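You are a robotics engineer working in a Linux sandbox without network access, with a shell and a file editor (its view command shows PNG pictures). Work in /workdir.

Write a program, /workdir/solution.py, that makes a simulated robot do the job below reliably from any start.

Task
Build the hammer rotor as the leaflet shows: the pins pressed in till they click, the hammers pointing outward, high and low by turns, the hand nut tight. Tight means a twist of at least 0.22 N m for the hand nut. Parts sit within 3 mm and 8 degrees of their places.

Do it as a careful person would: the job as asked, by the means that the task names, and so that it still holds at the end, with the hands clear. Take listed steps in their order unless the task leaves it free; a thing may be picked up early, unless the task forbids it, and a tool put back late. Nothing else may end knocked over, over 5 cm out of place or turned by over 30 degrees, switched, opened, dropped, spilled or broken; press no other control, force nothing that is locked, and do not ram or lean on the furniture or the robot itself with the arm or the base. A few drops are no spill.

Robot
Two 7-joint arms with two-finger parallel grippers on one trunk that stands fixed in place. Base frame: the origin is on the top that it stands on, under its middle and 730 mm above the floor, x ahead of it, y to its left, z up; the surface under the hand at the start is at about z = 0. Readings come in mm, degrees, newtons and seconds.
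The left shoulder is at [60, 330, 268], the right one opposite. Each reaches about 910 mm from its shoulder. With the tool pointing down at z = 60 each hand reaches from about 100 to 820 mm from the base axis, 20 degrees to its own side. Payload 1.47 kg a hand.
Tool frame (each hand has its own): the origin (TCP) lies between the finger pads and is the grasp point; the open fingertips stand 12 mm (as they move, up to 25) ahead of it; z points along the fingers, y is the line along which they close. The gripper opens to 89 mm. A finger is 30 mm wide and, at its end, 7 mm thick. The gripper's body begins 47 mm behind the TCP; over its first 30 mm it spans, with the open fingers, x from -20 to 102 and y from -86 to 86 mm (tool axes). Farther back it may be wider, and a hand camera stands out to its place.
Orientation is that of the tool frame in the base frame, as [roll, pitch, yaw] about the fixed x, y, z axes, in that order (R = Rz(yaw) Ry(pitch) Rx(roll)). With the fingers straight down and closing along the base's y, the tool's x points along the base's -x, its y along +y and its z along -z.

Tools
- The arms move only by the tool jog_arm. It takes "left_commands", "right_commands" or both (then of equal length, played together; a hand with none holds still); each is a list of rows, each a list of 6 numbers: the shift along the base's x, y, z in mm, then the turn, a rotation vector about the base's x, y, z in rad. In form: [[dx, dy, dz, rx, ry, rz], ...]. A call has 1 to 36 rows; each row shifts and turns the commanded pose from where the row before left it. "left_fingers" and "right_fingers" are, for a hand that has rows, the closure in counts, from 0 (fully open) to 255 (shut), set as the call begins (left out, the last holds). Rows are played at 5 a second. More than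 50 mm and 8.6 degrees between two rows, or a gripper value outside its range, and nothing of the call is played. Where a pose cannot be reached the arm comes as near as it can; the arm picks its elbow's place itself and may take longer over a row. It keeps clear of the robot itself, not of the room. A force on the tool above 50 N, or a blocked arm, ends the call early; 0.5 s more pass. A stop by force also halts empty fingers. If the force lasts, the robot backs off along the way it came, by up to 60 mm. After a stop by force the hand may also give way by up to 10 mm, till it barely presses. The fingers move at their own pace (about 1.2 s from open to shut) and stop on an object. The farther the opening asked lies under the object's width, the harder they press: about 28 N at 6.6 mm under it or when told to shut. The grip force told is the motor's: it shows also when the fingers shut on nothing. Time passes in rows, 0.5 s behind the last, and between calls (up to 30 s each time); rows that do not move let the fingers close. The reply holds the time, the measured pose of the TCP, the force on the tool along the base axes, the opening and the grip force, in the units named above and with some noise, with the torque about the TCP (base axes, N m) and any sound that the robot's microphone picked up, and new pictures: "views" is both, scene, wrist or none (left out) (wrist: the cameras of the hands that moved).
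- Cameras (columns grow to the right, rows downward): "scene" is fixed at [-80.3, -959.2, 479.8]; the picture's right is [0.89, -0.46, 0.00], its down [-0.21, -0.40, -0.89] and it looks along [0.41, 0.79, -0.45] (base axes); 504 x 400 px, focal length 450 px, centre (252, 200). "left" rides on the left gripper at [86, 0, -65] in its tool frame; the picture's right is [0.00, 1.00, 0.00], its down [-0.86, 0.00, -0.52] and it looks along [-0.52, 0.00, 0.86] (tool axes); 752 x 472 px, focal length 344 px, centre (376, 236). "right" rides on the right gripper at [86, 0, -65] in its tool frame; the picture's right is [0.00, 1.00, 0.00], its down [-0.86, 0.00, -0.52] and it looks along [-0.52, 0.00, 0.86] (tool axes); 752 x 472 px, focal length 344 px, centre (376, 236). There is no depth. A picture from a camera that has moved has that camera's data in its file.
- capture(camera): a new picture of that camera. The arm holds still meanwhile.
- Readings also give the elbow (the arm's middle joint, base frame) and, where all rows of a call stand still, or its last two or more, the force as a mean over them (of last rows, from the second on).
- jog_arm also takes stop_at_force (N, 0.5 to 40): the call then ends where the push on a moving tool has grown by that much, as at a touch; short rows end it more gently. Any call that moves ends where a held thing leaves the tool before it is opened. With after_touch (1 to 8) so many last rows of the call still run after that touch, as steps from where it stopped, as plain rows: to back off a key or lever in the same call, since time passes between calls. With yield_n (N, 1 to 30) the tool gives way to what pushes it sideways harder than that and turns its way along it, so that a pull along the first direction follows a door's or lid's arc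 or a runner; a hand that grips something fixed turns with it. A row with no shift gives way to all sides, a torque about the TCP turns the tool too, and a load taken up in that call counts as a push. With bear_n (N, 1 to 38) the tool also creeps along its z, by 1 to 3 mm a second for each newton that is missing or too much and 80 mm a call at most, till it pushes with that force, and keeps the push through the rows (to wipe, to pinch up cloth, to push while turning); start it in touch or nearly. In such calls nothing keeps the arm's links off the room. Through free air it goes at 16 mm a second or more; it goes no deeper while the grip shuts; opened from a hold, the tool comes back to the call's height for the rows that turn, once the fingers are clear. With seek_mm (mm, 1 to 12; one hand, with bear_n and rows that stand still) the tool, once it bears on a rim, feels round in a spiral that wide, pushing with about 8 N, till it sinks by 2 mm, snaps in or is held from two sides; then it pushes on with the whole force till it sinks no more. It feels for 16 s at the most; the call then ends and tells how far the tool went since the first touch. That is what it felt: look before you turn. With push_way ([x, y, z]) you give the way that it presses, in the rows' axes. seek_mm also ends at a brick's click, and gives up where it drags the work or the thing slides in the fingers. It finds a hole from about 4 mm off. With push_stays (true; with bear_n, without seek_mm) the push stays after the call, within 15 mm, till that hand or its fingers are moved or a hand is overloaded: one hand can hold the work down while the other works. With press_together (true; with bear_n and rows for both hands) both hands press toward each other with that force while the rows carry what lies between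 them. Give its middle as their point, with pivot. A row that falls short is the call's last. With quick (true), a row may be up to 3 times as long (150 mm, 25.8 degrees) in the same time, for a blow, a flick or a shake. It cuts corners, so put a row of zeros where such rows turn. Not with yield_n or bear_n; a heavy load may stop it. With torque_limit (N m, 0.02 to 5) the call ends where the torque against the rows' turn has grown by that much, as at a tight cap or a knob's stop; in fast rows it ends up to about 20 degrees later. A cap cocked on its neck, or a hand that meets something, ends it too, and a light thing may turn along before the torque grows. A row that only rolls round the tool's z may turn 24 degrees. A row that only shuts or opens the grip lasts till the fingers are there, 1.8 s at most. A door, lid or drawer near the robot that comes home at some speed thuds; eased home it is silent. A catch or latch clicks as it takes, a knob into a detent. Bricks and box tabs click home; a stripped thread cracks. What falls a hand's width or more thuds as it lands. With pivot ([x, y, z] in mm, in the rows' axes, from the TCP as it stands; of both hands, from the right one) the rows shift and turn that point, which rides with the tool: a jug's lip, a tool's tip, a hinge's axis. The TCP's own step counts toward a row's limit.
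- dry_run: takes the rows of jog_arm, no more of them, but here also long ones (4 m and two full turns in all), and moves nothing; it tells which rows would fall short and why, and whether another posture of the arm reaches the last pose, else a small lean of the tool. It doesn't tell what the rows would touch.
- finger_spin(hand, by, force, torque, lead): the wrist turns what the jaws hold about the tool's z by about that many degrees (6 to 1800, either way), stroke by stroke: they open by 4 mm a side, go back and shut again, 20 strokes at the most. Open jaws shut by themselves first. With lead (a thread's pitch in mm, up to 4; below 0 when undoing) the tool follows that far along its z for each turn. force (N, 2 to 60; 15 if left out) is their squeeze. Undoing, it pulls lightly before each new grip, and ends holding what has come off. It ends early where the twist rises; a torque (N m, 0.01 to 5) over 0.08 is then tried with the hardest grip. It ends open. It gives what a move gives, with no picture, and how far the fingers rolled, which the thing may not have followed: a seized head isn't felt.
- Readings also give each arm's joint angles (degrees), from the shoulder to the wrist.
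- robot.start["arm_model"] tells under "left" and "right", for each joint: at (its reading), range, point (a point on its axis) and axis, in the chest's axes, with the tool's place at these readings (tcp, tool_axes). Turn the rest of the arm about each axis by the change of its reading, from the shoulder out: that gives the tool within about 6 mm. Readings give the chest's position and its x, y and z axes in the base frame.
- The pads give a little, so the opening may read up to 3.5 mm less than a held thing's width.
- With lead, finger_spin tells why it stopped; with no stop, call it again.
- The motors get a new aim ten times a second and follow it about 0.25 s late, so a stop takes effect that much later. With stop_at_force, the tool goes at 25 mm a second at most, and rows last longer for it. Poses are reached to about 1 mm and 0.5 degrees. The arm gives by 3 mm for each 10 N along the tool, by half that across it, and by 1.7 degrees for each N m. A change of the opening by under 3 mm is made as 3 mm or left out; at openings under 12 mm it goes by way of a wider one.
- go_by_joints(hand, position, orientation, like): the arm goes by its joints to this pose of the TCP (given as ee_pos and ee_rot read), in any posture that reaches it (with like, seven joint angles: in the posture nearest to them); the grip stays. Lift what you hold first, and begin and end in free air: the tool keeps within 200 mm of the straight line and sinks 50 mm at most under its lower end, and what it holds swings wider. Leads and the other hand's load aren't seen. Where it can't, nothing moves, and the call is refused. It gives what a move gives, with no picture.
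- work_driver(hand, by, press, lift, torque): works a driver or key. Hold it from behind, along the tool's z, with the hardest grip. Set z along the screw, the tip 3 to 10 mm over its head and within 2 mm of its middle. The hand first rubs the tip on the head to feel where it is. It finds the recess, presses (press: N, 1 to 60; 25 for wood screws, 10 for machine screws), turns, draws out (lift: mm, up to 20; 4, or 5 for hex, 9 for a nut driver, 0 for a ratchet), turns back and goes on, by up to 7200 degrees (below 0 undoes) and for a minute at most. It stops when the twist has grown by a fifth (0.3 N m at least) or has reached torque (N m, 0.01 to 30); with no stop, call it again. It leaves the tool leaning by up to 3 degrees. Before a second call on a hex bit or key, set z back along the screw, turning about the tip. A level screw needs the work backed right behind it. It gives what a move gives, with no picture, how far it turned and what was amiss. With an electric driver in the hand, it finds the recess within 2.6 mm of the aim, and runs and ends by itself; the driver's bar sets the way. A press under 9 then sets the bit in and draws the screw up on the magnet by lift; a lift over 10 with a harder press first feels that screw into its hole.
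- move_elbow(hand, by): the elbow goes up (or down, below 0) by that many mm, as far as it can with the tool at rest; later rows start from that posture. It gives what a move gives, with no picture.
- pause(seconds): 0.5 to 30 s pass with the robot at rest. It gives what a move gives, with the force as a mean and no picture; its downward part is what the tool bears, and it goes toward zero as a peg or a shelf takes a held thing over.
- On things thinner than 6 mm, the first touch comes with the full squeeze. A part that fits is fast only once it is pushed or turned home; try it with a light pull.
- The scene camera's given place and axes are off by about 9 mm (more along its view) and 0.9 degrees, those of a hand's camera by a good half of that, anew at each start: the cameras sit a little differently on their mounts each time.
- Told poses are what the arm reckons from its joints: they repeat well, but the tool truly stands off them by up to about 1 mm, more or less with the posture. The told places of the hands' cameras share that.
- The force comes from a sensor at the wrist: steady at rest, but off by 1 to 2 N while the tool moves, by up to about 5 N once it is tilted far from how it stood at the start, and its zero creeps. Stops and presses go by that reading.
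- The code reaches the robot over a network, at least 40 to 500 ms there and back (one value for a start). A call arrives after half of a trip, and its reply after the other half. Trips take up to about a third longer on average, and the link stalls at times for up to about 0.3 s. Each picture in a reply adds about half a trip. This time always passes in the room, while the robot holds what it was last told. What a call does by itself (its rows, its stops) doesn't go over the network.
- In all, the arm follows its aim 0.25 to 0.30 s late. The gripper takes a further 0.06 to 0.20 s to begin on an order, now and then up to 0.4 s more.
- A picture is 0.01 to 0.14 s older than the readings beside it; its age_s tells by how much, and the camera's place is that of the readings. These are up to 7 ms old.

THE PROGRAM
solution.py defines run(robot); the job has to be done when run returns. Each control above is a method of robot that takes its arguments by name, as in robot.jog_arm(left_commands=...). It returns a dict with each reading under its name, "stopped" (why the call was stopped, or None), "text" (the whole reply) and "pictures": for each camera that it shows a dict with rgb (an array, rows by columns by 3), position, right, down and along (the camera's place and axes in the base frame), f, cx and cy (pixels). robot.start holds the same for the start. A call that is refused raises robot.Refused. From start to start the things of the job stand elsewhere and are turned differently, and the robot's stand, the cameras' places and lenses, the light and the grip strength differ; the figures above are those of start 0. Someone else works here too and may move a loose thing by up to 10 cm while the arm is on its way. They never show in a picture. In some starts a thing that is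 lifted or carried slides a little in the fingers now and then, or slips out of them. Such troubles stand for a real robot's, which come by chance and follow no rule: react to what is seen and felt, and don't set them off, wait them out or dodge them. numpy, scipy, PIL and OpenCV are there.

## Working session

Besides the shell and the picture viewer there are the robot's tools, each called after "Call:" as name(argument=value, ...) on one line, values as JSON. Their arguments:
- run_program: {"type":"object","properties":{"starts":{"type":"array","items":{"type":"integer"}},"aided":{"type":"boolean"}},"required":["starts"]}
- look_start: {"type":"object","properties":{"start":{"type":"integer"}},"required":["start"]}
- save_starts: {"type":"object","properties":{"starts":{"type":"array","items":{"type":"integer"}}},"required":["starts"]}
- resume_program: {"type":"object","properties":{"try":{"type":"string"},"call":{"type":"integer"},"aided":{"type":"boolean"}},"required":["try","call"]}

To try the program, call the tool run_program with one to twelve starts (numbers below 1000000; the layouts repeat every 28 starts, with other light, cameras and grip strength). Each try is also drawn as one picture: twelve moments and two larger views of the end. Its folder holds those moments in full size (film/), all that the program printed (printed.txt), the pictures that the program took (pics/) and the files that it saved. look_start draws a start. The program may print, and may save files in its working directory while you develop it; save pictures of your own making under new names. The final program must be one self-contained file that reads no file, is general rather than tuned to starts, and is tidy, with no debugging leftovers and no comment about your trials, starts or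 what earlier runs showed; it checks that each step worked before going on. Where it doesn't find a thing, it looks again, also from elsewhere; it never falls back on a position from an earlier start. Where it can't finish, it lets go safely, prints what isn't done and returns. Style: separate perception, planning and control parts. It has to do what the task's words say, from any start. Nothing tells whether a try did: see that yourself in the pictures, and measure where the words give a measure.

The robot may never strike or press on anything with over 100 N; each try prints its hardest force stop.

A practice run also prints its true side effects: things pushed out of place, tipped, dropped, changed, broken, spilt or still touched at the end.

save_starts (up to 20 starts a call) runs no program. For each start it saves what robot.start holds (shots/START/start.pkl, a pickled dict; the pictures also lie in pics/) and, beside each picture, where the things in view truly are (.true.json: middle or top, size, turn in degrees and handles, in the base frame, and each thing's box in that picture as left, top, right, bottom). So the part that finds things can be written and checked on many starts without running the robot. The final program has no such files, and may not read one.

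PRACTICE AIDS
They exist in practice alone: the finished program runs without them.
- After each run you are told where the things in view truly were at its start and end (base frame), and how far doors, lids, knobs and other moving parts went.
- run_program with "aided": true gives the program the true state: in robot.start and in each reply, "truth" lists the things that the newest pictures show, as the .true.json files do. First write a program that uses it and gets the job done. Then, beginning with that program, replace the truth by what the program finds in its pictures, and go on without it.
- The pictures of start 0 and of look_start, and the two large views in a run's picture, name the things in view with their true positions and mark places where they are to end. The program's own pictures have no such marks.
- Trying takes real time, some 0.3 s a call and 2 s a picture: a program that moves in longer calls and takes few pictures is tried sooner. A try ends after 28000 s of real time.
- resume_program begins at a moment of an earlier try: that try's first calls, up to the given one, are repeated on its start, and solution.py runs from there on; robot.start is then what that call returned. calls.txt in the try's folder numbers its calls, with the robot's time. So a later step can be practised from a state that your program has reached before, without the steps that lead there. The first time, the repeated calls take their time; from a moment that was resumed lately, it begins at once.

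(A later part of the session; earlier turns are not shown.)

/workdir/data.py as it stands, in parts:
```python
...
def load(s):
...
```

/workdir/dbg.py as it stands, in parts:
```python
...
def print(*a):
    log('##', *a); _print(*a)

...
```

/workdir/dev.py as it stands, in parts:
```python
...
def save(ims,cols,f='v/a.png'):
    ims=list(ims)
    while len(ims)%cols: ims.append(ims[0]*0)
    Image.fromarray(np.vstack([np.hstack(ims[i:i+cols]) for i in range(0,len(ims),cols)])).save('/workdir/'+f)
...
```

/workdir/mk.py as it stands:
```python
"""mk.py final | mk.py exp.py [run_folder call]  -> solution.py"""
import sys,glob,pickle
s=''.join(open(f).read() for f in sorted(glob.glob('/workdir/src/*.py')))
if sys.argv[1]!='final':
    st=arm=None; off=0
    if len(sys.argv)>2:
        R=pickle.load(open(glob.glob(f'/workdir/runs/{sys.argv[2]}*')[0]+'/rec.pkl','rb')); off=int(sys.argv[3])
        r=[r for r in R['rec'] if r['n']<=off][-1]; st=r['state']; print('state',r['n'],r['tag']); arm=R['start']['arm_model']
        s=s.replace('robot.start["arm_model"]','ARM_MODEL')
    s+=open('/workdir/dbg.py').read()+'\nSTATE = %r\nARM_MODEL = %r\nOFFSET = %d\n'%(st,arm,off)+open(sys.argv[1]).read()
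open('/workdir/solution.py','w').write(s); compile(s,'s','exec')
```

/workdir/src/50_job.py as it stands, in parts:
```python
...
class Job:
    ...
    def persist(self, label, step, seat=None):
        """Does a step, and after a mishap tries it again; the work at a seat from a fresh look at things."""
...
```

Call:
run_program(starts=[312,313,314,315,316,317,318,319,320,321,322,323])

```text
start 312: the program ran to its end; ended at 1150 s after 537 calls; force stops 0; side effects: none; picture: runs/033_start312/film.png
truly, at the start (base frame, mm): rotor hub middle [437.0, -86.0, 53.0], turned -84.0 degrees; short spacer middle [275.0, 87.0, 13.0], turned 156.0 degrees; mill hammer middle [257.0, -341.0, 19.0], turned 12.0 degrees; long spacer middle [328.0, 290.0, 23.0], turned 33.0 degrees; long spacer middle [489.0, 190.0, 23.0], turned 171.0 degrees; mill hammer middle [268.0, -396.0, 19.0], turned 9.0 degrees; short spacer middle [233.0, 200.0, 13.0], turned 45.0 degrees; short spacer middle [122.0, 86.0, 5.0], turned -24.0 degrees; mill hammer middle [279.0, -450.0, 19.0], turned 10.0 degrees; long spacer middle [402.0, 310.0, 23.0], turned -83.0 degrees; long spacer middle [546.0, 115.0, 10.0], turned 82.0 degrees; mill hammer middle [291.0, -505.0, 19.0], turned 14.0 degrees; short spacer middle [252.0, 142.0, 13.0], turned -169.0 degrees; rotor disc middle [390.0, -278.0, 20.0], turned -99.0 degrees; rotor washer middle [395.0, -469.0, 17.0], turned -78.0 degrees; hammer pin middle [450.0, 284.0, 43.0], turned -90.0 degrees
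truly, at the end (base frame, mm): rotor hub middle [437.0, -87.0, 53.0], turned -84.0 degrees; mill hammer middle [431.0, -28.0, 32.0], turned 96.0 degrees; long spacer middle [396.0, -92.0, 33.0], turned -137.0 degrees; long spacer middle [478.0, -83.0, 33.0], turned 154.0 degrees; mill hammer middle [444.0, -146.0, 32.0], turned 97.0 degrees; mill hammer middle [497.0, -82.0, 52.0], turned 4.0 degrees; long spacer middle [433.0, -45.0, 51.0], turned -3.0 degrees; long spacer middle [442.0, -129.0, 51.0], turned -63.0 degrees; mill hammer middle [377.0, -95.0, 52.0], turned 8.0 degrees; rotor disc middle [437.0, -88.0, 79.0], turned -84.0 degrees; rotor washer middle [437.0, -87.0, 93.0], turned -15.0 degrees; hammer pin middle [395.0, -92.0, 41.0], turned 123.0 degrees; hammer pin middle [433.0, -45.0, 41.0], turned 2.0 degrees; hammer pin middle [479.0, -83.0, 41.0], turned -116.0 degrees; hand nut middle [437.0, -87.0, 103.0], turned 167.0 degrees; hammer board middle [362.0, -405.0, 8.0], turned -78.0 degrees
lower spacer 3: the left arm did not arrive: stopped in row 10 (left hand): the held thing left the tool; the commanded pose is now the measured one
The hand nut withstood 0.34 N m.
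The rotor is built.

start 313: the program ran to its end; ended at 1894 s after 1002 calls; force stops 0; side effects: none; picture: runs/033_start313/film.png
truly, at the start (base frame, mm): rotor hub middle [336.0, -295.0, 53.0], turned -178.0 degrees; short spacer middle [269.0, 179.0, 9.0], turned 23.0 degrees; mill hammer middle [225.0, -495.0, 19.0], turned 10.0 degrees; long spacer middle [504.0, -11.0, 23.0], turned -73.0 degrees; long spacer middle [416.0, 154.0, 23.0], turned -137.0 degrees; mill hammer middle [235.0, -550.0, 19.0], turned 7.0 degrees; short spacer middle [210.0, 87.0, 10.0], turned 113.0 degrees; short spacer middle [178.0, -64.0, 5.0], turned -57.0 degrees; mill hammer middle [244.0, -606.0, 19.0], turned 8.0 degrees; long spacer middle [504.0, 73.0, 23.0], turned -134.0 degrees; long spacer middle [339.0, -95.0, 10.0], turned -5.0 degrees; mill hammer middle [254.0, -661.0, 19.0], turned 12.0 degrees; short spacer middle [225.0, 154.0, 13.0], turned 64.0 degrees; rotor disc middle [344.0, -452.0, 20.0], turned -109.0 degrees; rotor washer middle [360.0, -628.0, 17.0], turned -80.0 degrees; hammer pin middle [450.0, 134.0, 43.0], turned -90.0 degrees
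truly, at the end (base frame, mm): rotor hub middle [336.0, -295.0, 53.0], turned -178.0 degrees; short spacer middle [269.0, 179.0, 9.0], turned 23.0 degrees; mill hammer middle [225.0, -495.0, 19.0], turned 10.0 degrees; long spacer middle [504.0, -11.0, 23.0], turned -73.0 degrees; long spacer middle [416.0, 154.0, 23.0], turned -137.0 degrees; mill hammer middle [235.0, -550.0, 19.0], turned 7.0 degrees; short spacer middle [210.0, 87.0, 10.0], turned 113.0 degrees; short spacer middle [178.0, -64.0, 5.0], turned -57.0 degrees; mill hammer middle [244.0, -606.0, 19.0], turned 8.0 degrees; long spacer middle [504.0, 73.0, 23.0], turned -134.0 degrees; long spacer middle [339.0, -95.0, 10.0], turned -5.0 degrees; mill hammer middle [254.0, -661.0, 19.0], turned 12.0 degrees; short spacer middle [225.0, 154.0, 13.0], turned 64.0 degrees; rotor disc middle [344.0, -452.0, 20.0], turned -109.0 degrees; rotor washer middle [360.0, -628.0, 17.0], turned -80.0 degrees; hammer pin middle [294.0, -297.0, 41.0], turned -4.0 degrees
pin 2: it is not to be seen on its seat
pin 4: the pin is not where it was
pin 4: the pin is not where it was
pin 4: the pin is not where it was
pin 4: no pin could be taken the right way up
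pin 4: the right arm did not arrive: stopped in row 6 (right hand): the held thing left the tool; the commanded pose is now the measured one
pin 4: no pin could be taken the right way up
pin 4: the pin is not where it was
pin 4: the pin is not where it was
Gave up at: pin 4
Not done: pin 4 is not on the rotor
Not done: lower spacer 2 is not on the rotor
Not done: lower spacer 4 is not on the rotor
Not done: lower spacer 1 is not on the rotor
Not done: lower spacer 3 is not on the rotor
Not done: hammer 2 is not on the rotor
Not done: hammer 4 is not on the rotor
Not done: hammer 1 is not on the rotor
Not done: hammer 3 is not on the rotor
Not done: upper spacer 2 is not on the rotor
Not done: upper spacer 4 is not on the rotor
Not done: upper spacer 1 is not on the rotor
Not done: upper spacer 3 is not on the rotor
Not done: rotor disc is not on the rotor
Not done: washer is not on the rotor
Not done: hand nut is not on the rotor
Not done: the hand nut is not tight

start 314: the program ran to its end; ended at 1375 s after 602 calls; force stops 0; side effects: none; picture: runs/033_start314/film.png
truly, at the start (base frame, mm): rotor hub middle [396.0, 207.0, 53.0], turned -27.0 degrees; short spacer middle [258.0, 496.0, 13.0], turned 31.0 degrees; mill hammer middle [268.0, -63.0, 19.0], turned -8.0 degrees; long spacer middle [351.0, 383.0, 23.0], turned -31.0 degrees; long spacer middle [367.0, 539.0, 23.0], turned 76.0 degrees; mill hammer middle [260.0, -118.0, 19.0], turned -10.0 degrees; short spacer middle [166.0, 388.0, 5.0], turned 101.0 degrees; short spacer middle [248.0, 542.0, 13.0], turned -32.0 degrees; mill hammer middle [253.0, -174.0, 19.0], turned -9.0 degrees; long spacer middle [517.0, 580.0, 15.0], turned 88.0 degrees; long spacer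 middle [537.0, 384.0, 10.0], turned -94.0 degrees; mill hammer middle [245.0, -229.0, 19.0], turned -6.0 degrees; short spacer middle [300.0, 354.0, 13.0], turned 147.0 degrees; rotor disc middle [423.0, -44.0, 20.0], turned -58.0 degrees; rotor washer middle [356.0, -230.0, 17.0], turned -98.0 degrees; hammer pin middle [450.0, 534.0, 43.0], turned -90.0 degrees
truly, at the end (base frame, mm): rotor hub middle [396.0, 207.0, 53.0], turned -27.0 degrees; short spacer middle [433.0, 188.0, 23.0], turned -49.0 degrees; mill hammer middle [343.0, 234.0, 32.0], turned -29.0 degrees; long spacer middle [415.0, 244.0, 33.0], turned 0.0 degrees; long spacer middle [377.0, 169.0, 33.0], turned -64.0 degrees; mill hammer middle [449.0, 179.0, 32.0], turned -31.0 degrees; short spacer middle [377.0, 169.0, 61.0], turned -32.0 degrees; mill hammer middle [424.0, 260.0, 52.0], turned 62.0 degrees; long spacer middle [358.0, 226.0, 51.0], turned -177.0 degrees; long spacer middle [433.0, 187.0, 51.0], turned 171.0 degrees; mill hammer middle [368.0, 153.0, 52.0], turned 61.0 degrees; short spacer middle [359.0, 226.0, 23.0], turned 131.0 degrees; rotor disc middle [396.0, 206.0, 79.0], turned -27.0 degrees; rotor washer middle [396.0, 207.0, 93.0], turned -47.0 degrees; hammer pin middle [433.0, 188.0, 41.0], turned -139.0 degrees; hammer pin middle [377.0, 169.0, 41.0], turned 150.0 degrees
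hammer 3: the left arm did not arrive: stopped in row 4 (left hand): the held thing left the tool; the commanded pose is now the measured one
The hand nut withstood 0.36 N m.
The rotor is built.

start 315: the program ran to its end; ended at 1420 s after 667 calls; force stops 0; side effects: none; picture: runs/033_start315/film.png
truly, at the start (base frame, mm): rotor hub middle [301.0, -103.0, 53.0], turned -30.0 degrees; short spacer middle [184.0, 318.0, 13.0], turned 85.0 degrees; mill hammer middle [221.0, -294.0, 19.0], turned 7.0 degrees; long spacer middle [482.0, 337.0, 10.0], turned -91.0 degrees; long spacer middle [348.0, 252.0, 23.0], turned 88.0 degrees; mill hammer middle [228.0, -350.0, 19.0], turned 4.0 degrees; short spacer middle [245.0, 286.0, 13.0], turned 115.0 degrees; short spacer middle [175.0, 248.0, 13.0], turned 11.0 degrees; mill hammer middle [234.0, -405.0, 19.0], turned 5.0 degrees; long spacer middle [266.0, 158.0, 23.0], turned -168.0 degrees; long spacer middle [365.0, 301.0, 23.0], turned 87.0 degrees; mill hammer middle [241.0, -461.0, 19.0], turned 9.0 degrees; short spacer middle [131.0, 166.0, 5.0], turned 91.0 degrees; rotor disc middle [402.0, -320.0, 20.0], turned -32.0 degrees; rotor washer middle [348.0, -434.0, 17.0], turned -83.0 degrees; hammer pin middle [400.0, 334.0, 43.0], turned -90.0 degrees
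truly, at the end (base frame, mm): rotor hub middle [300.0, -102.0, 53.0], turned -37.0 degrees; short spacer middle [275.0, -136.0, 61.0], turned 16.0 degrees; mill hammer middle [252.0, -66.0, 32.0], turned 143.0 degrees; long spacer middle [334.0, -127.0, 51.0], turned 120.0 degrees; long spacer middle [275.0, -136.0, 33.0], turned -41.0 degrees; mill hammer middle [348.0, -137.0, 32.0], turned -36.0 degrees; short spacer middle [325.0, -68.0, 61.0], turned 95.0 degrees; short spacer middle [333.0, -127.0, 23.0], turned 17.0 degrees; mill hammer middle [336.0, -53.0, 52.0], turned 54.0 degrees; long spacer middle [326.0, -68.0, 33.0], turned -176.0 degrees; long spacer middle [266.0, -76.0, 51.0], turned -115.0 degrees; mill hammer middle [264.0, -150.0, 52.0], turned 54.0 degrees; rotor disc middle [300.0, -101.0, 79.0], turned -36.0 degrees; rotor washer middle [301.0, -102.0, 93.0], turned -39.0 degrees; hammer pin middle [334.0, -127.0, 41.0], turned -160.0 degrees; hammer pin middle [275.0, -135.0, 41.0], turned 170.0 degrees
hammer 3: the fingers closed to 0 mm instead of 22 mm
upper spacer 1: the right arm did not arrive: stopped in row 5 (right hand): the held thing left the tool; the commanded pose is now the measured one
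The hand nut withstood 0.33 N m.
The rotor is built.

start 316: the program ran to its end; ended at 1077 s after 538 calls; force stops 0; side effects: none; picture: runs/033_start316/film.png
truly, at the start (base frame, mm): rotor hub middle [374.0, -124.0, 53.0], turned -58.0 degrees; short spacer middle [226.0, 125.0, 13.0], turned -92.0 degrees; mill hammer middle [280.0, -379.0, 19.0], turned 4.0 degrees; long spacer middle [500.0, 234.0, 23.0], turned 20.0 degrees; long spacer middle [517.0, 297.0, 10.0], turned -9.0 degrees; mill hammer middle [284.0, -434.0, 19.0], turned 2.0 degrees; short spacer middle [301.0, 266.0, 13.0], turned -143.0 degrees; short spacer middle [206.0, 85.0, 9.0], turned -80.0 degrees; mill hammer middle [288.0, -490.0, 19.0], turned 3.0 degrees; long spacer middle [400.0, 146.0, 23.0], turned 97.0 degrees; long spacer middle [513.0, 194.0, 23.0], turned -72.0 degrees; mill hammer middle [293.0, -546.0, 19.0], turned 6.0 degrees; short spacer middle [110.0, 20.0, 5.0], turned 132.0 degrees; rotor disc middle [390.0, -345.0, 20.0], turned -68.0 degrees; rotor washer middle [401.0, -524.0, 17.0], turned -86.0 degrees; hammer pin middle [450.0, 234.0, 43.0], turned -90.0 degrees
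truly, at the end (base frame, mm): rotor hub middle [374.0, -123.0, 53.0], turned -66.0 degrees; short spacer middle [356.0, -85.0, 23.0], turned -52.0 degrees; mill hammer middle [349.0, -68.0, 32.0], turned -64.0 degrees; long spacer middle [357.0, -84.0, 51.0], turned -63.0 degrees; long spacer middle [391.0, -161.0, 51.0], turned 97.0 degrees; mill hammer middle [399.0, -177.0, 32.0], turned -64.0 degrees; short spacer middle [413.0, -106.0, 61.0], turned -96.0 degrees; mill hammer middle [429.0, -98.0, 52.0], turned 25.0 degrees; long spacer middle [336.0, -140.0, 33.0], turned -171.0 degrees; mill hammer middle [319.0, -148.0, 52.0], turned 27.0 degrees; short spacer middle [391.0, -161.0, 23.0], turned 70.0 degrees; rotor disc middle [375.0, -123.0, 79.0], turned -66.0 degrees; rotor washer middle [374.0, -123.0, 93.0], turned -50.0 degrees; hammer pin middle [336.0, -140.0, 41.0], turned -9.0 degrees; hammer pin middle [357.0, -84.0, 41.0], turned -39.0 degrees; hammer pin middle [412.0, -106.0, 41.0], turned -110.0 degrees
pin 3: the left arm did not arrive: stopped in row 10 (left hand): the held thing left the tool; the commanded pose is now the measured one
The hand nut withstood 0.31 N m.
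The rotor is built.

start 317: the program ran to its end; ended at 1253 s after 646 calls; force stops 0; side effects: none; picture: runs/033_start317/film.png
truly, at the start (base frame, mm): rotor hub middle [351.0, -129.0, 53.0], turned -114.0 degrees; short spacer middle [218.0, 146.0, 13.0], turned -72.0 degrees; mill hammer middle [260.0, -359.0, 19.0], turned -2.0 degrees; long spacer middle [320.0, 227.0, 23.0], turned 119.0 degrees; long spacer middle [514.0, 166.0, 23.0], turned 161.0 degrees; mill hammer middle [258.0, -415.0, 19.0], turned -5.0 degrees; short spacer middle [282.0, 20.0, 5.0], turned 1.0 degrees; short spacer middle [252.0, 211.0, 13.0], turned 88.0 degrees; mill hammer middle [256.0, -471.0, 19.0], turned -4.0 degrees; long spacer middle [447.0, 8.0, 10.0], turned 0.0 degrees; long spacer middle [512.0, 240.0, 23.0], turned -91.0 degrees; mill hammer middle [253.0, -526.0, 19.0], turned 0.0 degrees; short spacer middle [217.0, 20.0, 9.0], turned -158.0 degrees; rotor disc middle [412.0, -353.0, 20.0], turned 62.0 degrees; rotor washer middle [364.0, -517.0, 17.0], turned -92.0 degrees; hammer pin middle [450.0, 234.0, 43.0], turned -90.0 degrees
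truly, at the end (base frame, mm): rotor hub middle [351.0, -129.0, 53.0], turned -114.0 degrees; short spacer middle [313.0, -112.0, 23.0], turned 153.0 degrees; mill hammer middle [296.0, -105.0, 32.0], turned 159.0 degrees; long spacer middle [334.0, -167.0, 33.0], turned 50.0 degrees; long spacer middle [367.0, -90.0, 33.0], turned -128.0 degrees; mill hammer middle [406.0, -152.0, 32.0], turned 157.0 degrees; short spacer middle [334.0, -167.0, 61.0], turned -166.0 degrees; short spacer middle [389.0, -145.0, 23.0], turned 75.0 degrees; mill hammer middle [375.0, -73.0, 52.0], turned 67.0 degrees; long spacer middle [312.0, -112.0, 51.0], turned -137.0 degrees; long spacer middle [389.0, -145.0, 51.0], turned 80.0 degrees; mill hammer middle [327.0, -183.0, 52.0], turned 67.0 degrees; short spacer middle [367.0, -90.0, 61.0], turned -123.0 degrees; rotor disc middle [351.0, -128.0, 79.0], turned 67.0 degrees; rotor washer middle [351.0, -128.0, 93.0], turned -30.0 degrees; hammer pin middle [389.0, -145.0, 41.0], turned -116.0 degrees
upper spacer 2: the left arm did not arrive: stopped in row 17 (left hand): the held thing left the tool; the commanded pose is now the measured one
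upper spacer 1: the short spacer did not come up in the fingers
The hand nut withstood 0.38 N m.
The rotor is built.

start 318: the program ran to its end; ended at 1240 s after 541 calls; force stops 0; side effects: none; picture: runs/033_start318/film.png
truly, at the start (base frame, mm): rotor hub middle [378.0, -123.0, 53.0], turned -67.0 degrees; short spacer middle [217.0, 185.0, 13.0], turned 19.0 degrees; mill hammer middle [219.0, -397.0, 19.0], turned 10.0 degrees; long spacer middle [330.0, 231.0, 23.0], turned -120.0 degrees; long spacer middle [495.0, 74.0, 23.0], turned -11.0 degrees; mill hammer middle [229.0, -452.0, 19.0], turned 7.0 degrees; short spacer middle [291.0, 47.0, 13.0], turned 37.0 degrees; short spacer middle [209.0, 68.0, 10.0], turned 130.0 degrees; mill hammer middle [239.0, -507.0, 19.0], turned 9.0 degrees; long spacer middle [412.0, 247.0, 23.0], turned -164.0 degrees; long spacer middle [407.0, 185.0, 23.0], turned 67.0 degrees; mill hammer middle [249.0, -563.0, 19.0], turned 12.0 degrees; short spacer middle [277.0, 228.0, 13.0], turned 16.0 degrees; rotor disc middle [340.0, -399.0, 20.0], turned 111.0 degrees; rotor washer middle [355.0, -529.0, 17.0], turned -80.0 degrees; hammer pin middle [450.0, 234.0, 43.0], turned -90.0 degrees
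truly, at the end (base frame, mm): rotor hub middle [436.0, -81.0, 53.0], turned -68.0 degrees; short spacer middle [451.0, -120.0, 23.0], turned -111.0 degrees; mill hammer middle [414.0, -26.0, 32.0], turned 110.0 degrees; long spacer middle [451.0, -120.0, 51.0], turned -161.0 degrees; long spacer middle [475.0, -66.0, 33.0], turned -31.0 degrees; mill hammer middle [458.0, -136.0, 32.0], turned -68.0 degrees; short spacer middle [421.0, -42.0, 23.0], turned 53.0 degrees; short spacer middle [397.0, -96.0, 61.0], turned -102.0 degrees; mill hammer middle [492.0, -59.0, 52.0], turned 20.0 degrees; long spacer middle [421.0, -42.0, 51.0], turned -72.0 degrees; long spacer middle [397.0, -96.0, 33.0], turned -57.0 degrees; mill hammer middle [379.0, -102.0, 52.0], turned 18.0 degrees; short spacer middle [475.0, -66.0, 61.0], turned 63.0 degrees; rotor disc middle [436.0, -81.0, 79.0], turned 111.0 degrees; rotor washer middle [436.0, -81.0, 93.0], turned -13.0 degrees; hammer pin middle [420.0, -42.0, 41.0], turned 6.0 degrees
The hand nut withstood 0.38 N m.
The rotor is built.

start 319: the program ran to its end; ended at 1173 s after 562 calls; force stops 0; side effects: none; picture: runs/033_start319/film.png
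truly, at the start (base frame, mm): rotor hub middle [340.0, -94.0, 53.0], turned -13.0 degrees; short spacer middle [69.0, 81.0, 5.0], turned -77.0 degrees; mill hammer middle [256.0, -384.0, 19.0], turned 8.0 degrees; long spacer middle [320.0, 241.0, 23.0], turned 143.0 degrees; long spacer middle [402.0, 281.0, 10.0], turned 175.0 degrees; mill hammer middle [265.0, -439.0, 19.0], turned 6.0 degrees; short spacer middle [233.0, 115.0, 13.0], turned 33.0 degrees; short spacer middle [289.0, 156.0, 13.0], turned 82.0 degrees; mill hammer middle [273.0, -495.0, 19.0], turned 7.0 degrees; long spacer middle [519.0, 27.0, 23.0], turned 70.0 degrees; long spacer middle [482.0, 209.0, 23.0], turned 102.0 degrees; mill hammer middle [281.0, -550.0, 19.0], turned 10.0 degrees; short spacer middle [184.0, 89.0, 5.0], turned -161.0 degrees; rotor disc middle [385.0, -343.0, 20.0], turned -52.0 degrees; rotor washer middle [388.0, -520.0, 17.0], turned -82.0 degrees; hammer pin middle [450.0, 220.0, 43.0], turned -86.0 degrees
truly, at the end (base frame, mm): rotor hub middle [340.0, -94.0, 53.0], turned -13.0 degrees; short spacer middle [331.0, -134.0, 61.0], turned 137.0 degrees; mill hammer middle [282.0, -81.0, 32.0], turned 168.0 degrees; long spacer middle [299.0, -84.0, 51.0], turned -14.0 degrees; long spacer middle [381.0, -103.0, 51.0], turned 94.0 degrees; mill hammer middle [398.0, -106.0, 32.0], turned -9.0 degrees; short spacer middle [300.0, -84.0, 23.0], turned -103.0 degrees; short spacer middle [349.0, -52.0, 61.0], turned 96.0 degrees; mill hammer middle [353.0, -35.0, 52.0], turned 78.0 degrees; long spacer middle [349.0, -53.0, 33.0], turned -179.0 degrees; long spacer middle [331.0, -134.0, 33.0], turned 32.0 degrees; mill hammer middle [328.0, -152.0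, 52.0], turned 79.0 degrees; short spacer middle [380.0, -103.0, 23.0], turned -129.0 degrees; rotor disc middle [340.0, -93.0, 79.0], turned -12.0 degrees; rotor washer middle [340.0, -94.0, 93.0], turned -37.0 degrees; hammer pin middle [331.0, -135.0, 41.0], turned -156.0 degrees
pin 4: it is not to be seen on its seat
The hand nut withstood 0.31 N m.
The rotor is built.

start 320: the program ran to its end; ended at 1401 s after 736 calls; force stops 0; side effects: none; picture: runs/033_start320/film.png
truly, at the start (base frame, mm): rotor hub middle [409.0, -74.0, 53.0], turned -96.0 degrees; short spacer middle [219.0, 318.0, 13.0], turned 36.0 degrees; mill hammer middle [224.0, -292.0, 19.0], turned 12.0 degrees; long spacer middle [411.0, 207.0, 23.0], turned 80.0 degrees; long spacer middle [512.0, 301.0, 23.0], turned -1.0 degrees; mill hammer middle [235.0, -347.0, 19.0], turned 9.0 degrees; short spacer middle [277.0, 156.0, 13.0], turned 131.0 degrees; short spacer middle [288.0, 297.0, 13.0], turned 66.0 degrees; mill hammer middle [247.0, -402.0, 19.0], turned 10.0 degrees; long spacer middle [483.0, 401.0, 10.0], turned 179.0 degrees; long spacer middle [513.0, 167.0, 23.0], turned 38.0 degrees; mill hammer middle [258.0, -457.0, 19.0], turned 14.0 degrees; short spacer middle [209.0, 360.0, 10.0], turned 117.0 degrees; rotor disc middle [393.0, -236.0, 20.0], turned -101.0 degrees; rotor washer middle [363.0, -420.0, 17.0], turned -78.0 degrees; hammer pin middle [450.0, 334.0, 43.0], turned -90.0 degrees
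truly, at the end (base frame, mm): rotor hub middle [409.0, -74.0, 53.0], turned -97.0 degrees; short spacer middle [414.0, -33.0, 61.0], turned 43.0 degrees; mill hammer middle [350.0, -66.0, 32.0], turned 171.0 degrees; long spacer middle [404.0, -116.0, 33.0], turned 0.0 degrees; long spacer middle [367.0, -69.0, 51.0], turned -169.0 degrees; mill hammer middle [468.0, -81.0, 32.0], turned -5.0 degrees; short spacer middle [368.0, -69.0, 23.0], turned -4.0 degrees; short spacer middle [450.0, -79.0, 23.0], turned 52.0 degrees; mill hammer middle [416.0, -14.0, 52.0], turned 83.0 degrees; long spacer middle [451.0, -79.0, 51.0], turned 160.0 degrees; long spacer middle [414.0, -32.0, 33.0], turned 68.0 degrees; mill hammer middle [403.0, -134.0, 52.0], turned 85.0 degrees; short spacer middle [404.0, -116.0, 61.0], turned 16.0 degrees; rotor disc middle [408.0, -74.0, 79.0], turned -97.0 degrees; rotor washer middle [409.0, -73.0, 93.0], turned -33.0 degrees; hammer pin middle [451.0, -79.0, 41.0], turned -135.0 degrees
upper spacer 1: the right arm did not arrive: stopped in row 4 (right hand): the held thing left the tool; the commanded pose is now the measured one
rotor disc: the rotor disc did not come up in the fingers
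The hand nut withstood 0.32 N m.
The rotor is built.

start 321: the program ran to its end; ended at 1390 s after 783 calls; force stops 0; side effects: none; picture: runs/033_start321/film.png
truly, at the start (base frame, mm): rotor hub middle [444.0, -95.0, 53.0], turned 149.0 degrees; short spacer middle [195.0, 359.0, 5.0], turned -145.0 degrees; mill hammer middle [289.0, -267.0, 19.0], turned -13.0 degrees; long spacer middle [398.0, 331.0, 23.0], turned 99.0 degrees; long spacer middle [401.0, 154.0, 23.0], turned 112.0 degrees; mill hammer middle [276.0, -322.0, 19.0], turned -16.0 degrees; short spacer middle [298.0, 117.0, 10.0], turned -5.0 degrees; short spacer middle [118.0, 121.0, 5.0], turned 12.0 degrees; mill hammer middle [264.0, -377.0, 19.0], turned -14.0 degrees; long spacer middle [509.0, 258.0, 23.0], turned -170.0 degrees; long spacer middle [386.0, 264.0, 23.0], turned 42.0 degrees; mill hammer middle [252.0, -431.0, 19.0], turned -11.0 degrees; short spacer middle [91.0, 180.0, 5.0], turned 20.0 degrees; rotor disc middle [441.0, -322.0, 20.0], turned 4.0 degrees; rotor washer middle [362.0, -442.0, 17.0], turned -103.0 degrees; hammer pin middle [450.0, 334.0, 43.0], turned -90.0 degrees
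truly, at the end (base frame, mm): rotor hub middle [444.0, -96.0, 53.0], turned 149.0 degrees; short spacer middle [467.0, -61.0, 61.0], turned 118.0 degrees; mill hammer middle [393.0, -65.0, 32.0], turned -30.0 degrees; long spacer middle [479.0, -119.0, 52.0], turned 65.0 degrees; mill hammer middle [495.0, -127.0, 32.0], turned 150.0 degrees; short spacer middle [421.0, -132.0, 61.0], turned -180.0 degrees; short spacer middle [408.0, -75.0, 23.0], turned 90.0 degrees; mill hammer middle [475.0, -44.0, 52.0], turned 62.0 degrees; long spacer middle [422.0, -132.0, 33.0], turned 105.0 degrees; long spacer middle [408.0, -74.0, 52.0], turned -127.0 degrees; mill hammer middle [413.0, -148.0, 52.0], turned 63.0 degrees; short spacer middle [479.0, -118.0, 23.0], turned 56.0 degrees; rotor disc middle [444.0, -97.0, 79.0], turned 57.0 degrees; rotor washer middle [444.0, -96.0, 93.0], turned -45.0 degrees; hammer pin middle [408.0, -74.0, 41.0], turned 117.0 degrees; hand nut middle [444.0, -96.0, 103.0], turned -112.0 degrees
lower spacer 2: the short spacer is not where it was
lower spacer 4: the right arm did not arrive: stopped in row 14 (right hand): the held thing left the tool; the commanded pose is now the measured one
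upper spacer 1: the right arm did not arrive: stopped in row 4 (right hand): the held thing left the tool; the commanded pose is now the measured one
The hand nut withstood 0.35 N m.
The rotor is built.

start 322: the program ran to its end; ended at 1243 s after 584 calls; force stops 0; side effects: none; picture: runs/033_start322/film.png
truly, at the start (base frame, mm): rotor hub middle [440.0, -74.0, 53.0], turned 45.0 degrees; short spacer middle [236.0, 296.0, 13.0], turned -78.0 degrees; mill hammer middle [271.0, -267.0, 19.0], turned 1.0 degrees; long spacer middle [343.0, 203.0, 23.0], turned 45.0 degrees; long spacer middle [545.0, 143.0, 10.0], turned -89.0 degrees; mill hammer middle [272.0, -323.0, 19.0], turned -2.0 degrees; short spacer middle [208.0, 251.0, 10.0], turned 70.0 degrees; short spacer middle [126.0, 140.0, 5.0], turned 165.0 degrees; mill hammer middle [273.0, -379.0, 19.0], turned -1.0 degrees; long spacer middle [378.0, 402.0, 10.0], turned -4.0 degrees; long spacer middle [402.0, 168.0, 23.0], turned -144.0 degrees; mill hammer middle [274.0, -435.0, 19.0], turned 3.0 degrees; short spacer middle [306.0, 376.0, 10.0], turned -115.0 degrees; rotor disc middle [438.0, -257.0, 20.0], turned 130.0 degrees; rotor washer middle [384.0, -419.0, 17.0], turned -89.0 degrees; hammer pin middle [450.0, 334.0, 43.0], turned -90.0 degrees
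truly, at the end (base frame, mm): rotor hub middle [440.0, -74.0, 53.0], turned 45.0 degrees; short spacer middle [470.0, -104.0, 23.0], turned 178.0 degrees; mill hammer middle [399.0, -32.0, 32.0], turned -46.0 degrees; long spacer middle [411.0, -104.0, 33.0], turned -47.0 degrees; long spacer middle [411.0, -45.0, 51.0], turned 0.0 degrees; mill hammer middle [483.0, -116.0, 32.0], turned 135.0 degrees; short spacer middle [411.0, -104.0, 61.0], turned -29.0 degrees; short spacer middle [411.0, -45.0, 23.0], turned -130.0 degrees; mill hammer middle [483.0, -31.0, 52.0], turned 45.0 degrees; long spacer middle [471.0, -104.0, 51.0], turned 0.0 degrees; mill hammer middle [398.0, -118.0, 52.0], turned 46.0 degrees; short spacer middle [470.0, -44.0, 61.0], turned -146.0 degrees; rotor disc middle [441.0, -74.0, 79.0], turned 135.0 degrees; rotor washer middle [441.0, -75.0, 93.0], turned -72.0 degrees; hammer pin middle [470.0, -104.0, 41.0], turned -150.0 degrees; hammer pin middle [411.0, -104.0, 41.0], turned 163.0 degrees
hammer 1: the right arm did not arrive: stopped in row 4 (right hand): the held thing left the tool; the commanded pose is now the measured one
The hand nut withstood 0.31 N m.
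The rotor is built.

start 323: the program ran to its end; ended at 1455 s after 738 calls; force stops 0; side effects: none; picture: runs/033_start323/film.png
truly, at the start (base frame, mm): rotor hub middle [379.0, -170.0, 53.0], turned -38.0 degrees; short spacer middle [225.0, 256.0, 13.0], turned -8.0 degrees; mill hammer middle [284.0, -333.0, 19.0], turned -8.0 degrees; long spacer middle [496.0, 233.0, 23.0], turned -26.0 degrees; long spacer middle [538.0, 67.0, 10.0], turned -91.0 degrees; mill hammer middle [275.0, -388.0, 19.0], turned -11.0 degrees; short spacer middle [180.0, 122.0, 5.0], turned 15.0 degrees; short spacer middle [283.0, 257.0, 13.0], turned 93.0 degrees; mill hammer middle [267.0, -444.0, 19.0], turned -10.0 degrees; long spacer middle [360.0, 214.0, 23.0], turned 165.0 degrees; long spacer middle [326.0, 257.0, 23.0], turned -137.0 degrees; mill hammer middle [259.0, -499.0, 19.0], turned -6.0 degrees; short spacer middle [118.0, 186.0, 5.0], turned -94.0 degrees; rotor disc middle [437.0, -339.0, 20.0], turned 25.0 degrees; rotor washer middle [370.0, -501.0, 17.0], turned -98.0 degrees; hammer pin middle [450.0, 234.0, 43.0], turned -90.0 degrees
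truly, at the end (base frame, mm): rotor hub middle [379.0, -170.0, 53.0], turned -44.0 degrees; short spacer middle [409.0, -198.0, 23.0], turned -115.0 degrees; mill hammer middle [336.0, -128.0, 32.0], turned -44.0 degrees; long spacer middle [350.0, -200.0, 33.0], turned -123.0 degrees; long spacer middle [409.0, -198.0, 51.0], turned -138.0 degrees; mill hammer middle [422.0, -211.0, 32.0], turned 135.0 degrees; short spacer middle [350.0, -200.0, 61.0], turned 148.0 degrees; mill hammer middle [420.0, -126.0, 52.0], turned 48.0 degrees; long spacer middle [407.0, -139.0, 33.0], turned 141.0 degrees; long spacer middle [348.0, -140.0, 51.0], turned 49.0 degrees; mill hammer middle [337.0, -213.0, 52.0], turned 45.0 degrees; short spacer middle [407.0, -139.0, 61.0], turned 141.0 degrees; rotor disc middle [379.0, -170.0, 79.0], turned 47.0 degrees; rotor washer middle [378.0, -170.0, 93.0], turned -53.0 degrees; hammer pin middle [409.0, -198.0, 41.0], turned -125.0 degrees; hammer pin middle [350.0, -200.0, 41.0], turned 170.0 degrees
lower spacer 4: the right arm did not arrive: stopped in row 9 (right hand): the held thing left the tool; the commanded pose is now the measured one
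lower spacer 1: the right arm did not arrive: stopped in row 9 (right hand): the held thing left the tool; the commanded pose is now the measured one
upper spacer 3: the short spacer did not come up in the fingers
The hand nut withstood 0.43 N m.
The rotor is built.
```

```bash
cd /workdir; cp solution.py solution_033.txt; cat keep.sh; ./keep.sh 033_start313; ./keep.sh 033_start319; ls runs/033_start313 runs/033_start313/pics | head -20; ls runs/033_start313/pics | wc -l; head -c 1200 runs/033_start313/calls.txt; df -h /workdir | tail -1
```

```text
#!/bin/bash
# keep.sh prefix : copy pictures of runs to keep/ (runs/*/pics vanish on restart)
for d in /workdir/runs/$1*; do n=$(basename $d); mkdir -p /workdir/keep/$n; cp -rn $d/pics/*.png /workdir/keep/$n/; done
runs/033_start313:
calls.txt
film
film.png
pics
printed.txt
solution.py

runs/033_start313/pics:
000_left.json
000_left.png
000_right.json
000_right.png
000_scene.json
000_scene.png
009_right.json
009_right.png
012_right.json
012_right.png
016_right.json
494
1 0.9 s jog_arm
2 4.2 s go_by_joints
3 5.6 s jog_arm
4 9.4 s go_by_joints
5 9.7 s dry_run
6 12.2 s jog_arm
7 13.3 s jog_arm
8 13.7 s dry_run
9 15.7 s jog_arm
10 16.7 s jog_arm
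11 17.2 s dry_run
12 19.6 s jog_arm
13 20.6 s jog_arm
14 21.0 s dry_run
15 23.1 s jog_arm
16 24.1 s jog_arm
17 24.5 s dry_run
18 27.1 s jog_arm
19 28.1 s jog_arm
20 28.6 s dry_run
21 30.6 s jog_arm
22 31.6 s jog_arm
23 32.0 s dry_run
24 35.5 s jog_arm
25 36.5 s jog_arm
26 36.9 s dry_run
27 38.9 s jog_arm
28 39.9 s jog_arm
29 41.7 s move_elbow
30 42.0 s dry_run
31 45.7 s jog_arm
32 45.9 s dry_run
33 48.6 s jog_arm
34 49.6 s jog_arm
35 50.0 s dry_run
36 52.1 s jog_arm
37 53.2 s jog_arm
38 53.6 s dry_run
39 56.0 s jog_arm
40 57.0 s jog_arm
41 57.5 s dry_run
42 59.5 s jog_arm
43 60.5 s jog_arm
44 60.9 s dry_run
45 63.6 s jog_arm
46 64.6 s jog_arm
47 65.0 s dry_run
48 67.0 s jog_arm
49 68.0 s jog_arm
50 68.5 s dry_run
51 71.9 s jog_arm
52 72.9 s jog_arm
53 73.3 s dry_run
54 75.3 s jog_arm
55 76.3 s jog_arm
56 88.1 s move_elbow
57 88.5 s dry_run
58 93.9 s jog_arm
59 94.9 s jog_arm
60 95.5 s dry_run
61 102.9 s jog_arm
62 103.9 s jog_arm
63 104.8 s dry_run
64 112.9 s jog_arm
65 113.9 s jog_arm
66 114.9 s jog_arm
67 1/dev/vda        252G  5.8G   76G   8% /
```

View /workdir/runs/033_start313/film.png

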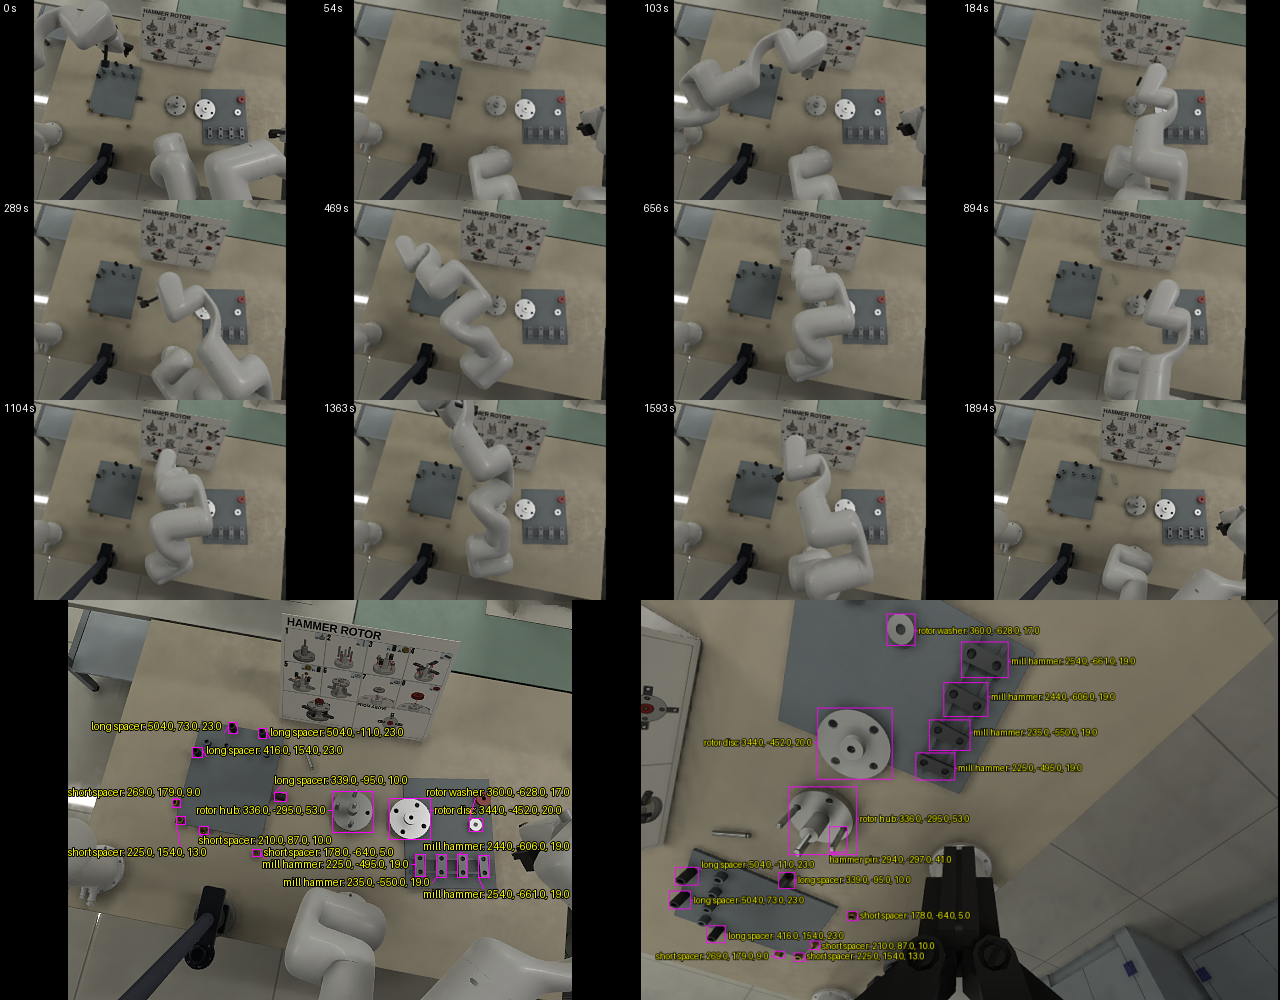

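```bash
cd /workdir; cat > p9.py <<'E'
def main(job):
    try:
        job.persist("first look", job.lookout.get_bearings)
        for seat in job.seats[:4]: job.persist(seat.label, job.fill, seat)
    except Mishap as m:
        print(m)
E
python3 mk.py p9.py; python3 - <<'E'
import glob,json,numpy as np
for f in sorted(glob.glob('/workdir/runs/033_start313/pics/*.json'),key=lambda f:int(f.split('/')[-1].split('_')[0])):
    j=json.load(open(f)); p=np.array(j['position'])
    if p[2]<235: print(f.split('/')[-1][:-5],p.round(),np.round(j['along'],2),end=' | ')
E
```

```text
081_left [ 182. -295.  200.] [ 0.47 -0.22 -0.86] | 088_left [ 363. -184.  235.] [-0.3  -0.42 -0.85] | 103_right [ 228. -258.  235.] [ 0.37 -0.36 -0.86] | 107_right [ 422. -223.  234.] [-0.5  -0.14 -0.85] | 111_right [ 355. -408.  235.] [ 0.13  0.5  -0.86] | 115_right [514.  23. 211.] [-0.39 -0.34 -0.86] | 131_right [ 462. -290.  201.] [-0.52 -0.02 -0.86] | 134_right [519.  76. 209.] [-0.41 -0.32 -0.85] | 238_right [ 449. -171.  161.] [-0.54 -0.38 -0.75] | 250_right [508. 142. 210.] [-0.35 -0.38 -0.86] | 264_right [ 354. -169.  201.] [-0.12 -0.5  -0.86] | 267_right [503. 203. 210.] [-0.32 -0.41 -0.86] | 280_right [ 229. -239.  202.] [ 0.38 -0.35 -0.86] | 284_right [ 536. -106.  160.] [-0.45 -0.26 -0.85] | 365_right [553. -94. 162.] [-0.45 -0.26 -0.85] | 376_right [ 556. -146.  162.] [-0.45 -0.26 -0.86] | 388_right [ 556. -145.  161.] [-0.45 -0.26 -0.86] | 469_right [ 574. -135.  161.] [-0.45 -0.26 -0.86] | 480_right [554. -95. 161.] [-0.45 -0.26 -0.86] | 492_right [554. -95. 161.] [-0.45 -0.26 -0.86] | 571_right [ 519. -116.  162.] [-0.45 -0.26 -0.86] | 583_right [ 565. -186.  162.] [-0.5  -0.13 -0.86] | 594_right [ 565. -187.  162.] [-0.5  -0.13 -0.86] | 606_right [ 566. -187.  162.] [-0.5  -0.13 -0.85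] | 617_right [ 565. -187.  161.] [-0.5  -0.13 -0.85] | 628_right [ 565. -186.  161.] [-0.5  -0.13 -0.85] | 640_right [ 565. -187.  161.] [-0.5  -0.13 -0.86] | 726_right [ 568. -189.  160.] [-0.51 -0.11 -0.85] | 737_right [ 526. -132.  162.] [-0.5  -0.14 -0.85] | 821_right [ 515. -128.  161.] [-0.49 -0.16 -0.86] | 832_right [ 565. -187.  161.] [-0.5  -0.13 -0.86] | 843_right [ 565. -186.  161.] [-0.5  -0.14 -0.86] | 854_right [ 565. -187.  162.] [-0.5  -0.13 -0.86] | 866_right [ 565. -186.  162.] [-0.5  -0.13 -0.86] | 877_right [ 565. -187.  161.] [-0.5  -0.13 -0.85] | 888_right [ 566. -187.  161.] [-0.5  -0.14 -0.86] | 974_right [ 564. -181.  163.] [-0.49 -0.16 -0.86] | 985_right [ 520. -116.  161.] [-0.45 -0.26 -0.86] | 1062_left [ 539. -108.  161.] [-0.46 -0.25 -0.85] | 
```

Call:
run_program(starts=[313], aided=true)

```text
start 313: the program ran to its end; ended at 334 s after 154 calls; force stops 0; side effects: none; picture: runs/034_start313/film.png
truly, at the start (base frame, mm): rotor hub middle [336.0, -295.0, 53.0], turned -178.0 degrees; short spacer middle [269.0, 179.0, 9.0], turned 23.0 degrees; mill hammer middle [225.0, -495.0, 19.0], turned 10.0 degrees; long spacer middle [504.0, -11.0, 23.0], turned -73.0 degrees; long spacer middle [416.0, 154.0, 23.0], turned -137.0 degrees; mill hammer middle [235.0, -550.0, 19.0], turned 7.0 degrees; short spacer middle [210.0, 87.0, 10.0], turned 113.0 degrees; short spacer middle [178.0, -64.0, 5.0], turned -57.0 degrees; mill hammer middle [244.0, -606.0, 19.0], turned 8.0 degrees; long spacer middle [504.0, 73.0, 23.0], turned -134.0 degrees; long spacer middle [339.0, -95.0, 10.0], turned -5.0 degrees; mill hammer middle [254.0, -661.0, 19.0], turned 12.0 degrees; short spacer middle [225.0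, 154.0, 13.0], turned 64.0 degrees; rotor disc middle [344.0, -452.0, 20.0], turned -109.0 degrees; rotor washer middle [360.0, -628.0, 17.0], turned -80.0 degrees; hammer pin middle [450.0, 134.0, 43.0], turned -90.0 degrees
truly, at the end (base frame, mm): rotor hub middle [334.0, -285.0, 53.0], turned 179.0 degrees; short spacer middle [269.0, 179.0, 9.0], turned 23.0 degrees; mill hammer middle [225.0, -495.0, 19.0], turned 10.0 degrees; long spacer middle [504.0, -11.0, 23.0], turned -73.0 degrees; long spacer middle [416.0, 154.0, 23.0], turned -137.0 degrees; mill hammer middle [235.0, -550.0, 19.0], turned 7.0 degrees; short spacer middle [210.0, 87.0, 10.0], turned 113.0 degrees; short spacer middle [178.0, -64.0, 5.0], turned -57.0 degrees; mill hammer middle [244.0, -606.0, 19.0], turned 8.0 degrees; long spacer middle [504.0, 73.0, 23.0], turned -134.0 degrees; long spacer middle [339.0, -95.0, 10.0], turned -5.0 degrees; mill hammer middle [254.0, -661.0, 19.0], turned 12.0 degrees; short spacer middle [225.0, 154.0, 13.0], turned 64.0 degrees; rotor disc middle [344.0, -452.0, 20.0], turned -109.0 degrees; rotor washer middle [360.0, -628.0, 17.0], turned -80.0 degrees; hammer pin middle [333.0, -327.0, 41.0], turned 146.0 degrees
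```

```bash
cd /workdir; ./lg 034 | grep -E "^( +#|##|==)" | grep -v -E "fixtures|parts|calib" | cut -c1-150 | sed -n 5,50p; ls runs/033_start313/pics/*.png | sed 's/.*\///' | sort -n | sed -n 30,42p | tr '\n' ' '; python3 - <<'E'
import glob,numpy as np
from PIL import Image
D='/workdir/runs/033_start313/pics/'
ns=[284,365,376,388,469,571,583,594,606,726,737,985]
ims=[np.array(Image.open(glob.glob(D+f'{n}_*.png')[0]).convert('RGB').crop((256,40,496,280)).resize((375,375),Image.BICUBIC)) for n in ns]
Image.fromarray(np.vstack([np.hstack(ims[i:i+4]) for i in range(0,12,4)])).save('/workdir/v/a.png')
E
```

```text
  # plan pin 1 right [450. -35.  43.] T0 direct lean0 [ 0.    0.   32.04] cost0.0
  # track pin [-0.9  1.   0. ] [ 0. -0.  0.] q0.85 n80 TRUE-est [  0.8 167.7   0. ] y-90.0 T0
== mark 96 holding pin 1 wall185
  # load [0. 0. 0.] [0. 0. 0.] q0.50 n0 TRUE-est [  73.3  428.3 -114.1] y-90.0 T0
  # track rotor [0.5 0.6 0. ] [0.  0.  0.3] q0.72 n269 TRUE-est [0.4 0.3 0. ] y-178.0 T0
  # lowered True [0.6 0.3 0.6] entry 8.0 lean [0. 0. 0.]
  # track rotor [-0.4  0.2  0. ] [ 0.   0.  -0.2] q0.72 n255 TRUE-est [0.8 0.1 0. ] y-178.0 T0
  # seated pin 0 [ 0.9 -0.1 -0.2] [-0.3  2.2  0. ] q0.61 n82
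== mark 106 done pin 1 wall213
  # plan pin 2 right [450.  22.  43.] T0 direct lean0 [ 0.    0.   32.04] cost0.0
  # track pin [-1.1  0.7  0. ] [-0.  0.  0.] q0.86 n80 TRUE-est [  0.7 111.6   0. ] y-90.0 T0
== mark 112 holding pin 2 wall225
  # load [0. 0. 0.] [0. 0. 0.] q0.50 n0 TRUE-est [ 115.9  387.1 -113.9] y-90.0 T0
  # track rotor [ 0.2 -0.1  0. ] [0.  0.  0.6] q0.61 n348 TRUE-est [0.6 0.3 0. ] y-178.0 T0
  # lowered True [-1.9  1.4  1.7] entry 8.0 lean [0. 0. 0.]
  # track rotor [-2.1 10.2  0. ] [ 0.   0.  -3.2] q0.63 n332 TRUE-est [0.7 0.1 0. ] y179.0 T0
  # seated pin 90 [ 1.  -0.3 -1. ] [0.6 1.8 0. ] q0.62 n82
== mark 123 done pin 2 wall286
  # plan pin 3 right [450.  78.  43.] T0 direct lean0 [ 0.    0.   32.04] cost0.0
  # track pin [-0.5  0.8  0. ] [ 0. -0.  0.] q0.89 n80 TRUE-est [ 0.7 55.6  0. ] y-90.0 T0
== mark 129 holding pin 3 wall298
  # load [0. 0. 0.] [0. 0. 0.] q0.50 n0 TRUE-est [ 157.2  419.6 -114.9] y-90.0 T0
  # track rotor [-0.3 -0.5  0. ] [ 0.   0.  -0.1] q0.61 n470 TRUE-est [1.  0.6 0. ] y179.0 T0
  # lowered True [ 1.1  0.2 -3.7] entry 8.0 lean [0. 0. 0.]
  # track rotor [-0.2  0.4  0. ] [0.  0.  0.1] q0.59 n396 TRUE-est [1.2 0.3 0. ] y179.0 T0
  # seated pin 180 [-0.8  0.4  1.1] [ 0.1 -0.4 -0. ] q0.79 n84
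== mark 139 done pin 3 wall324
  # plan pin 4 right [450. 134.  43.] T0 direct lean0 [ 0.    0.   32.04] cost0.0
  # track pin [-1.   0.4  0. ] [ 0. -0. -0.] q0.87 n80 TRUE-est [ 0.7 -0.2  0. ] y-90.0 T0
== mark 145 holding pin 4 wall336
  # load [0. 0. 0.] [0. 0. 0.] q0.50 n0 TRUE-est [ 0.2  0.6 -0. ] y147.0 T0
  # track rotor [ 0.9 -0.7  0. ] [ 0.   0.  -0.8] q0.59 n449 TRUE-est [0.3 1.  0. ] y179.0 T0
  # lowered True [ 0.2  1.  -4. ] entry 8.0 lean [0. 0. 0.]
  # track rotor [0.3 0.1 0. ] [0.  0.  0.2] q0.67 n335 TRUE-est [0.  0.9 0. ] y179.0 T0
  # seated pin -90 [0.3 0.1 0.3] [ 0.3 -0.5 -0. ] q0.77 n82
== mark 154 done pin 4 wall360
== mark 154 end wall360
115_right.png 122_right.png 131_right.png 134_right.png 141_right.png 146_right.png 149_right.png 152_right.png 156_right.png 159_right.png 163_right.png 166_right.png 169_right.png 
```

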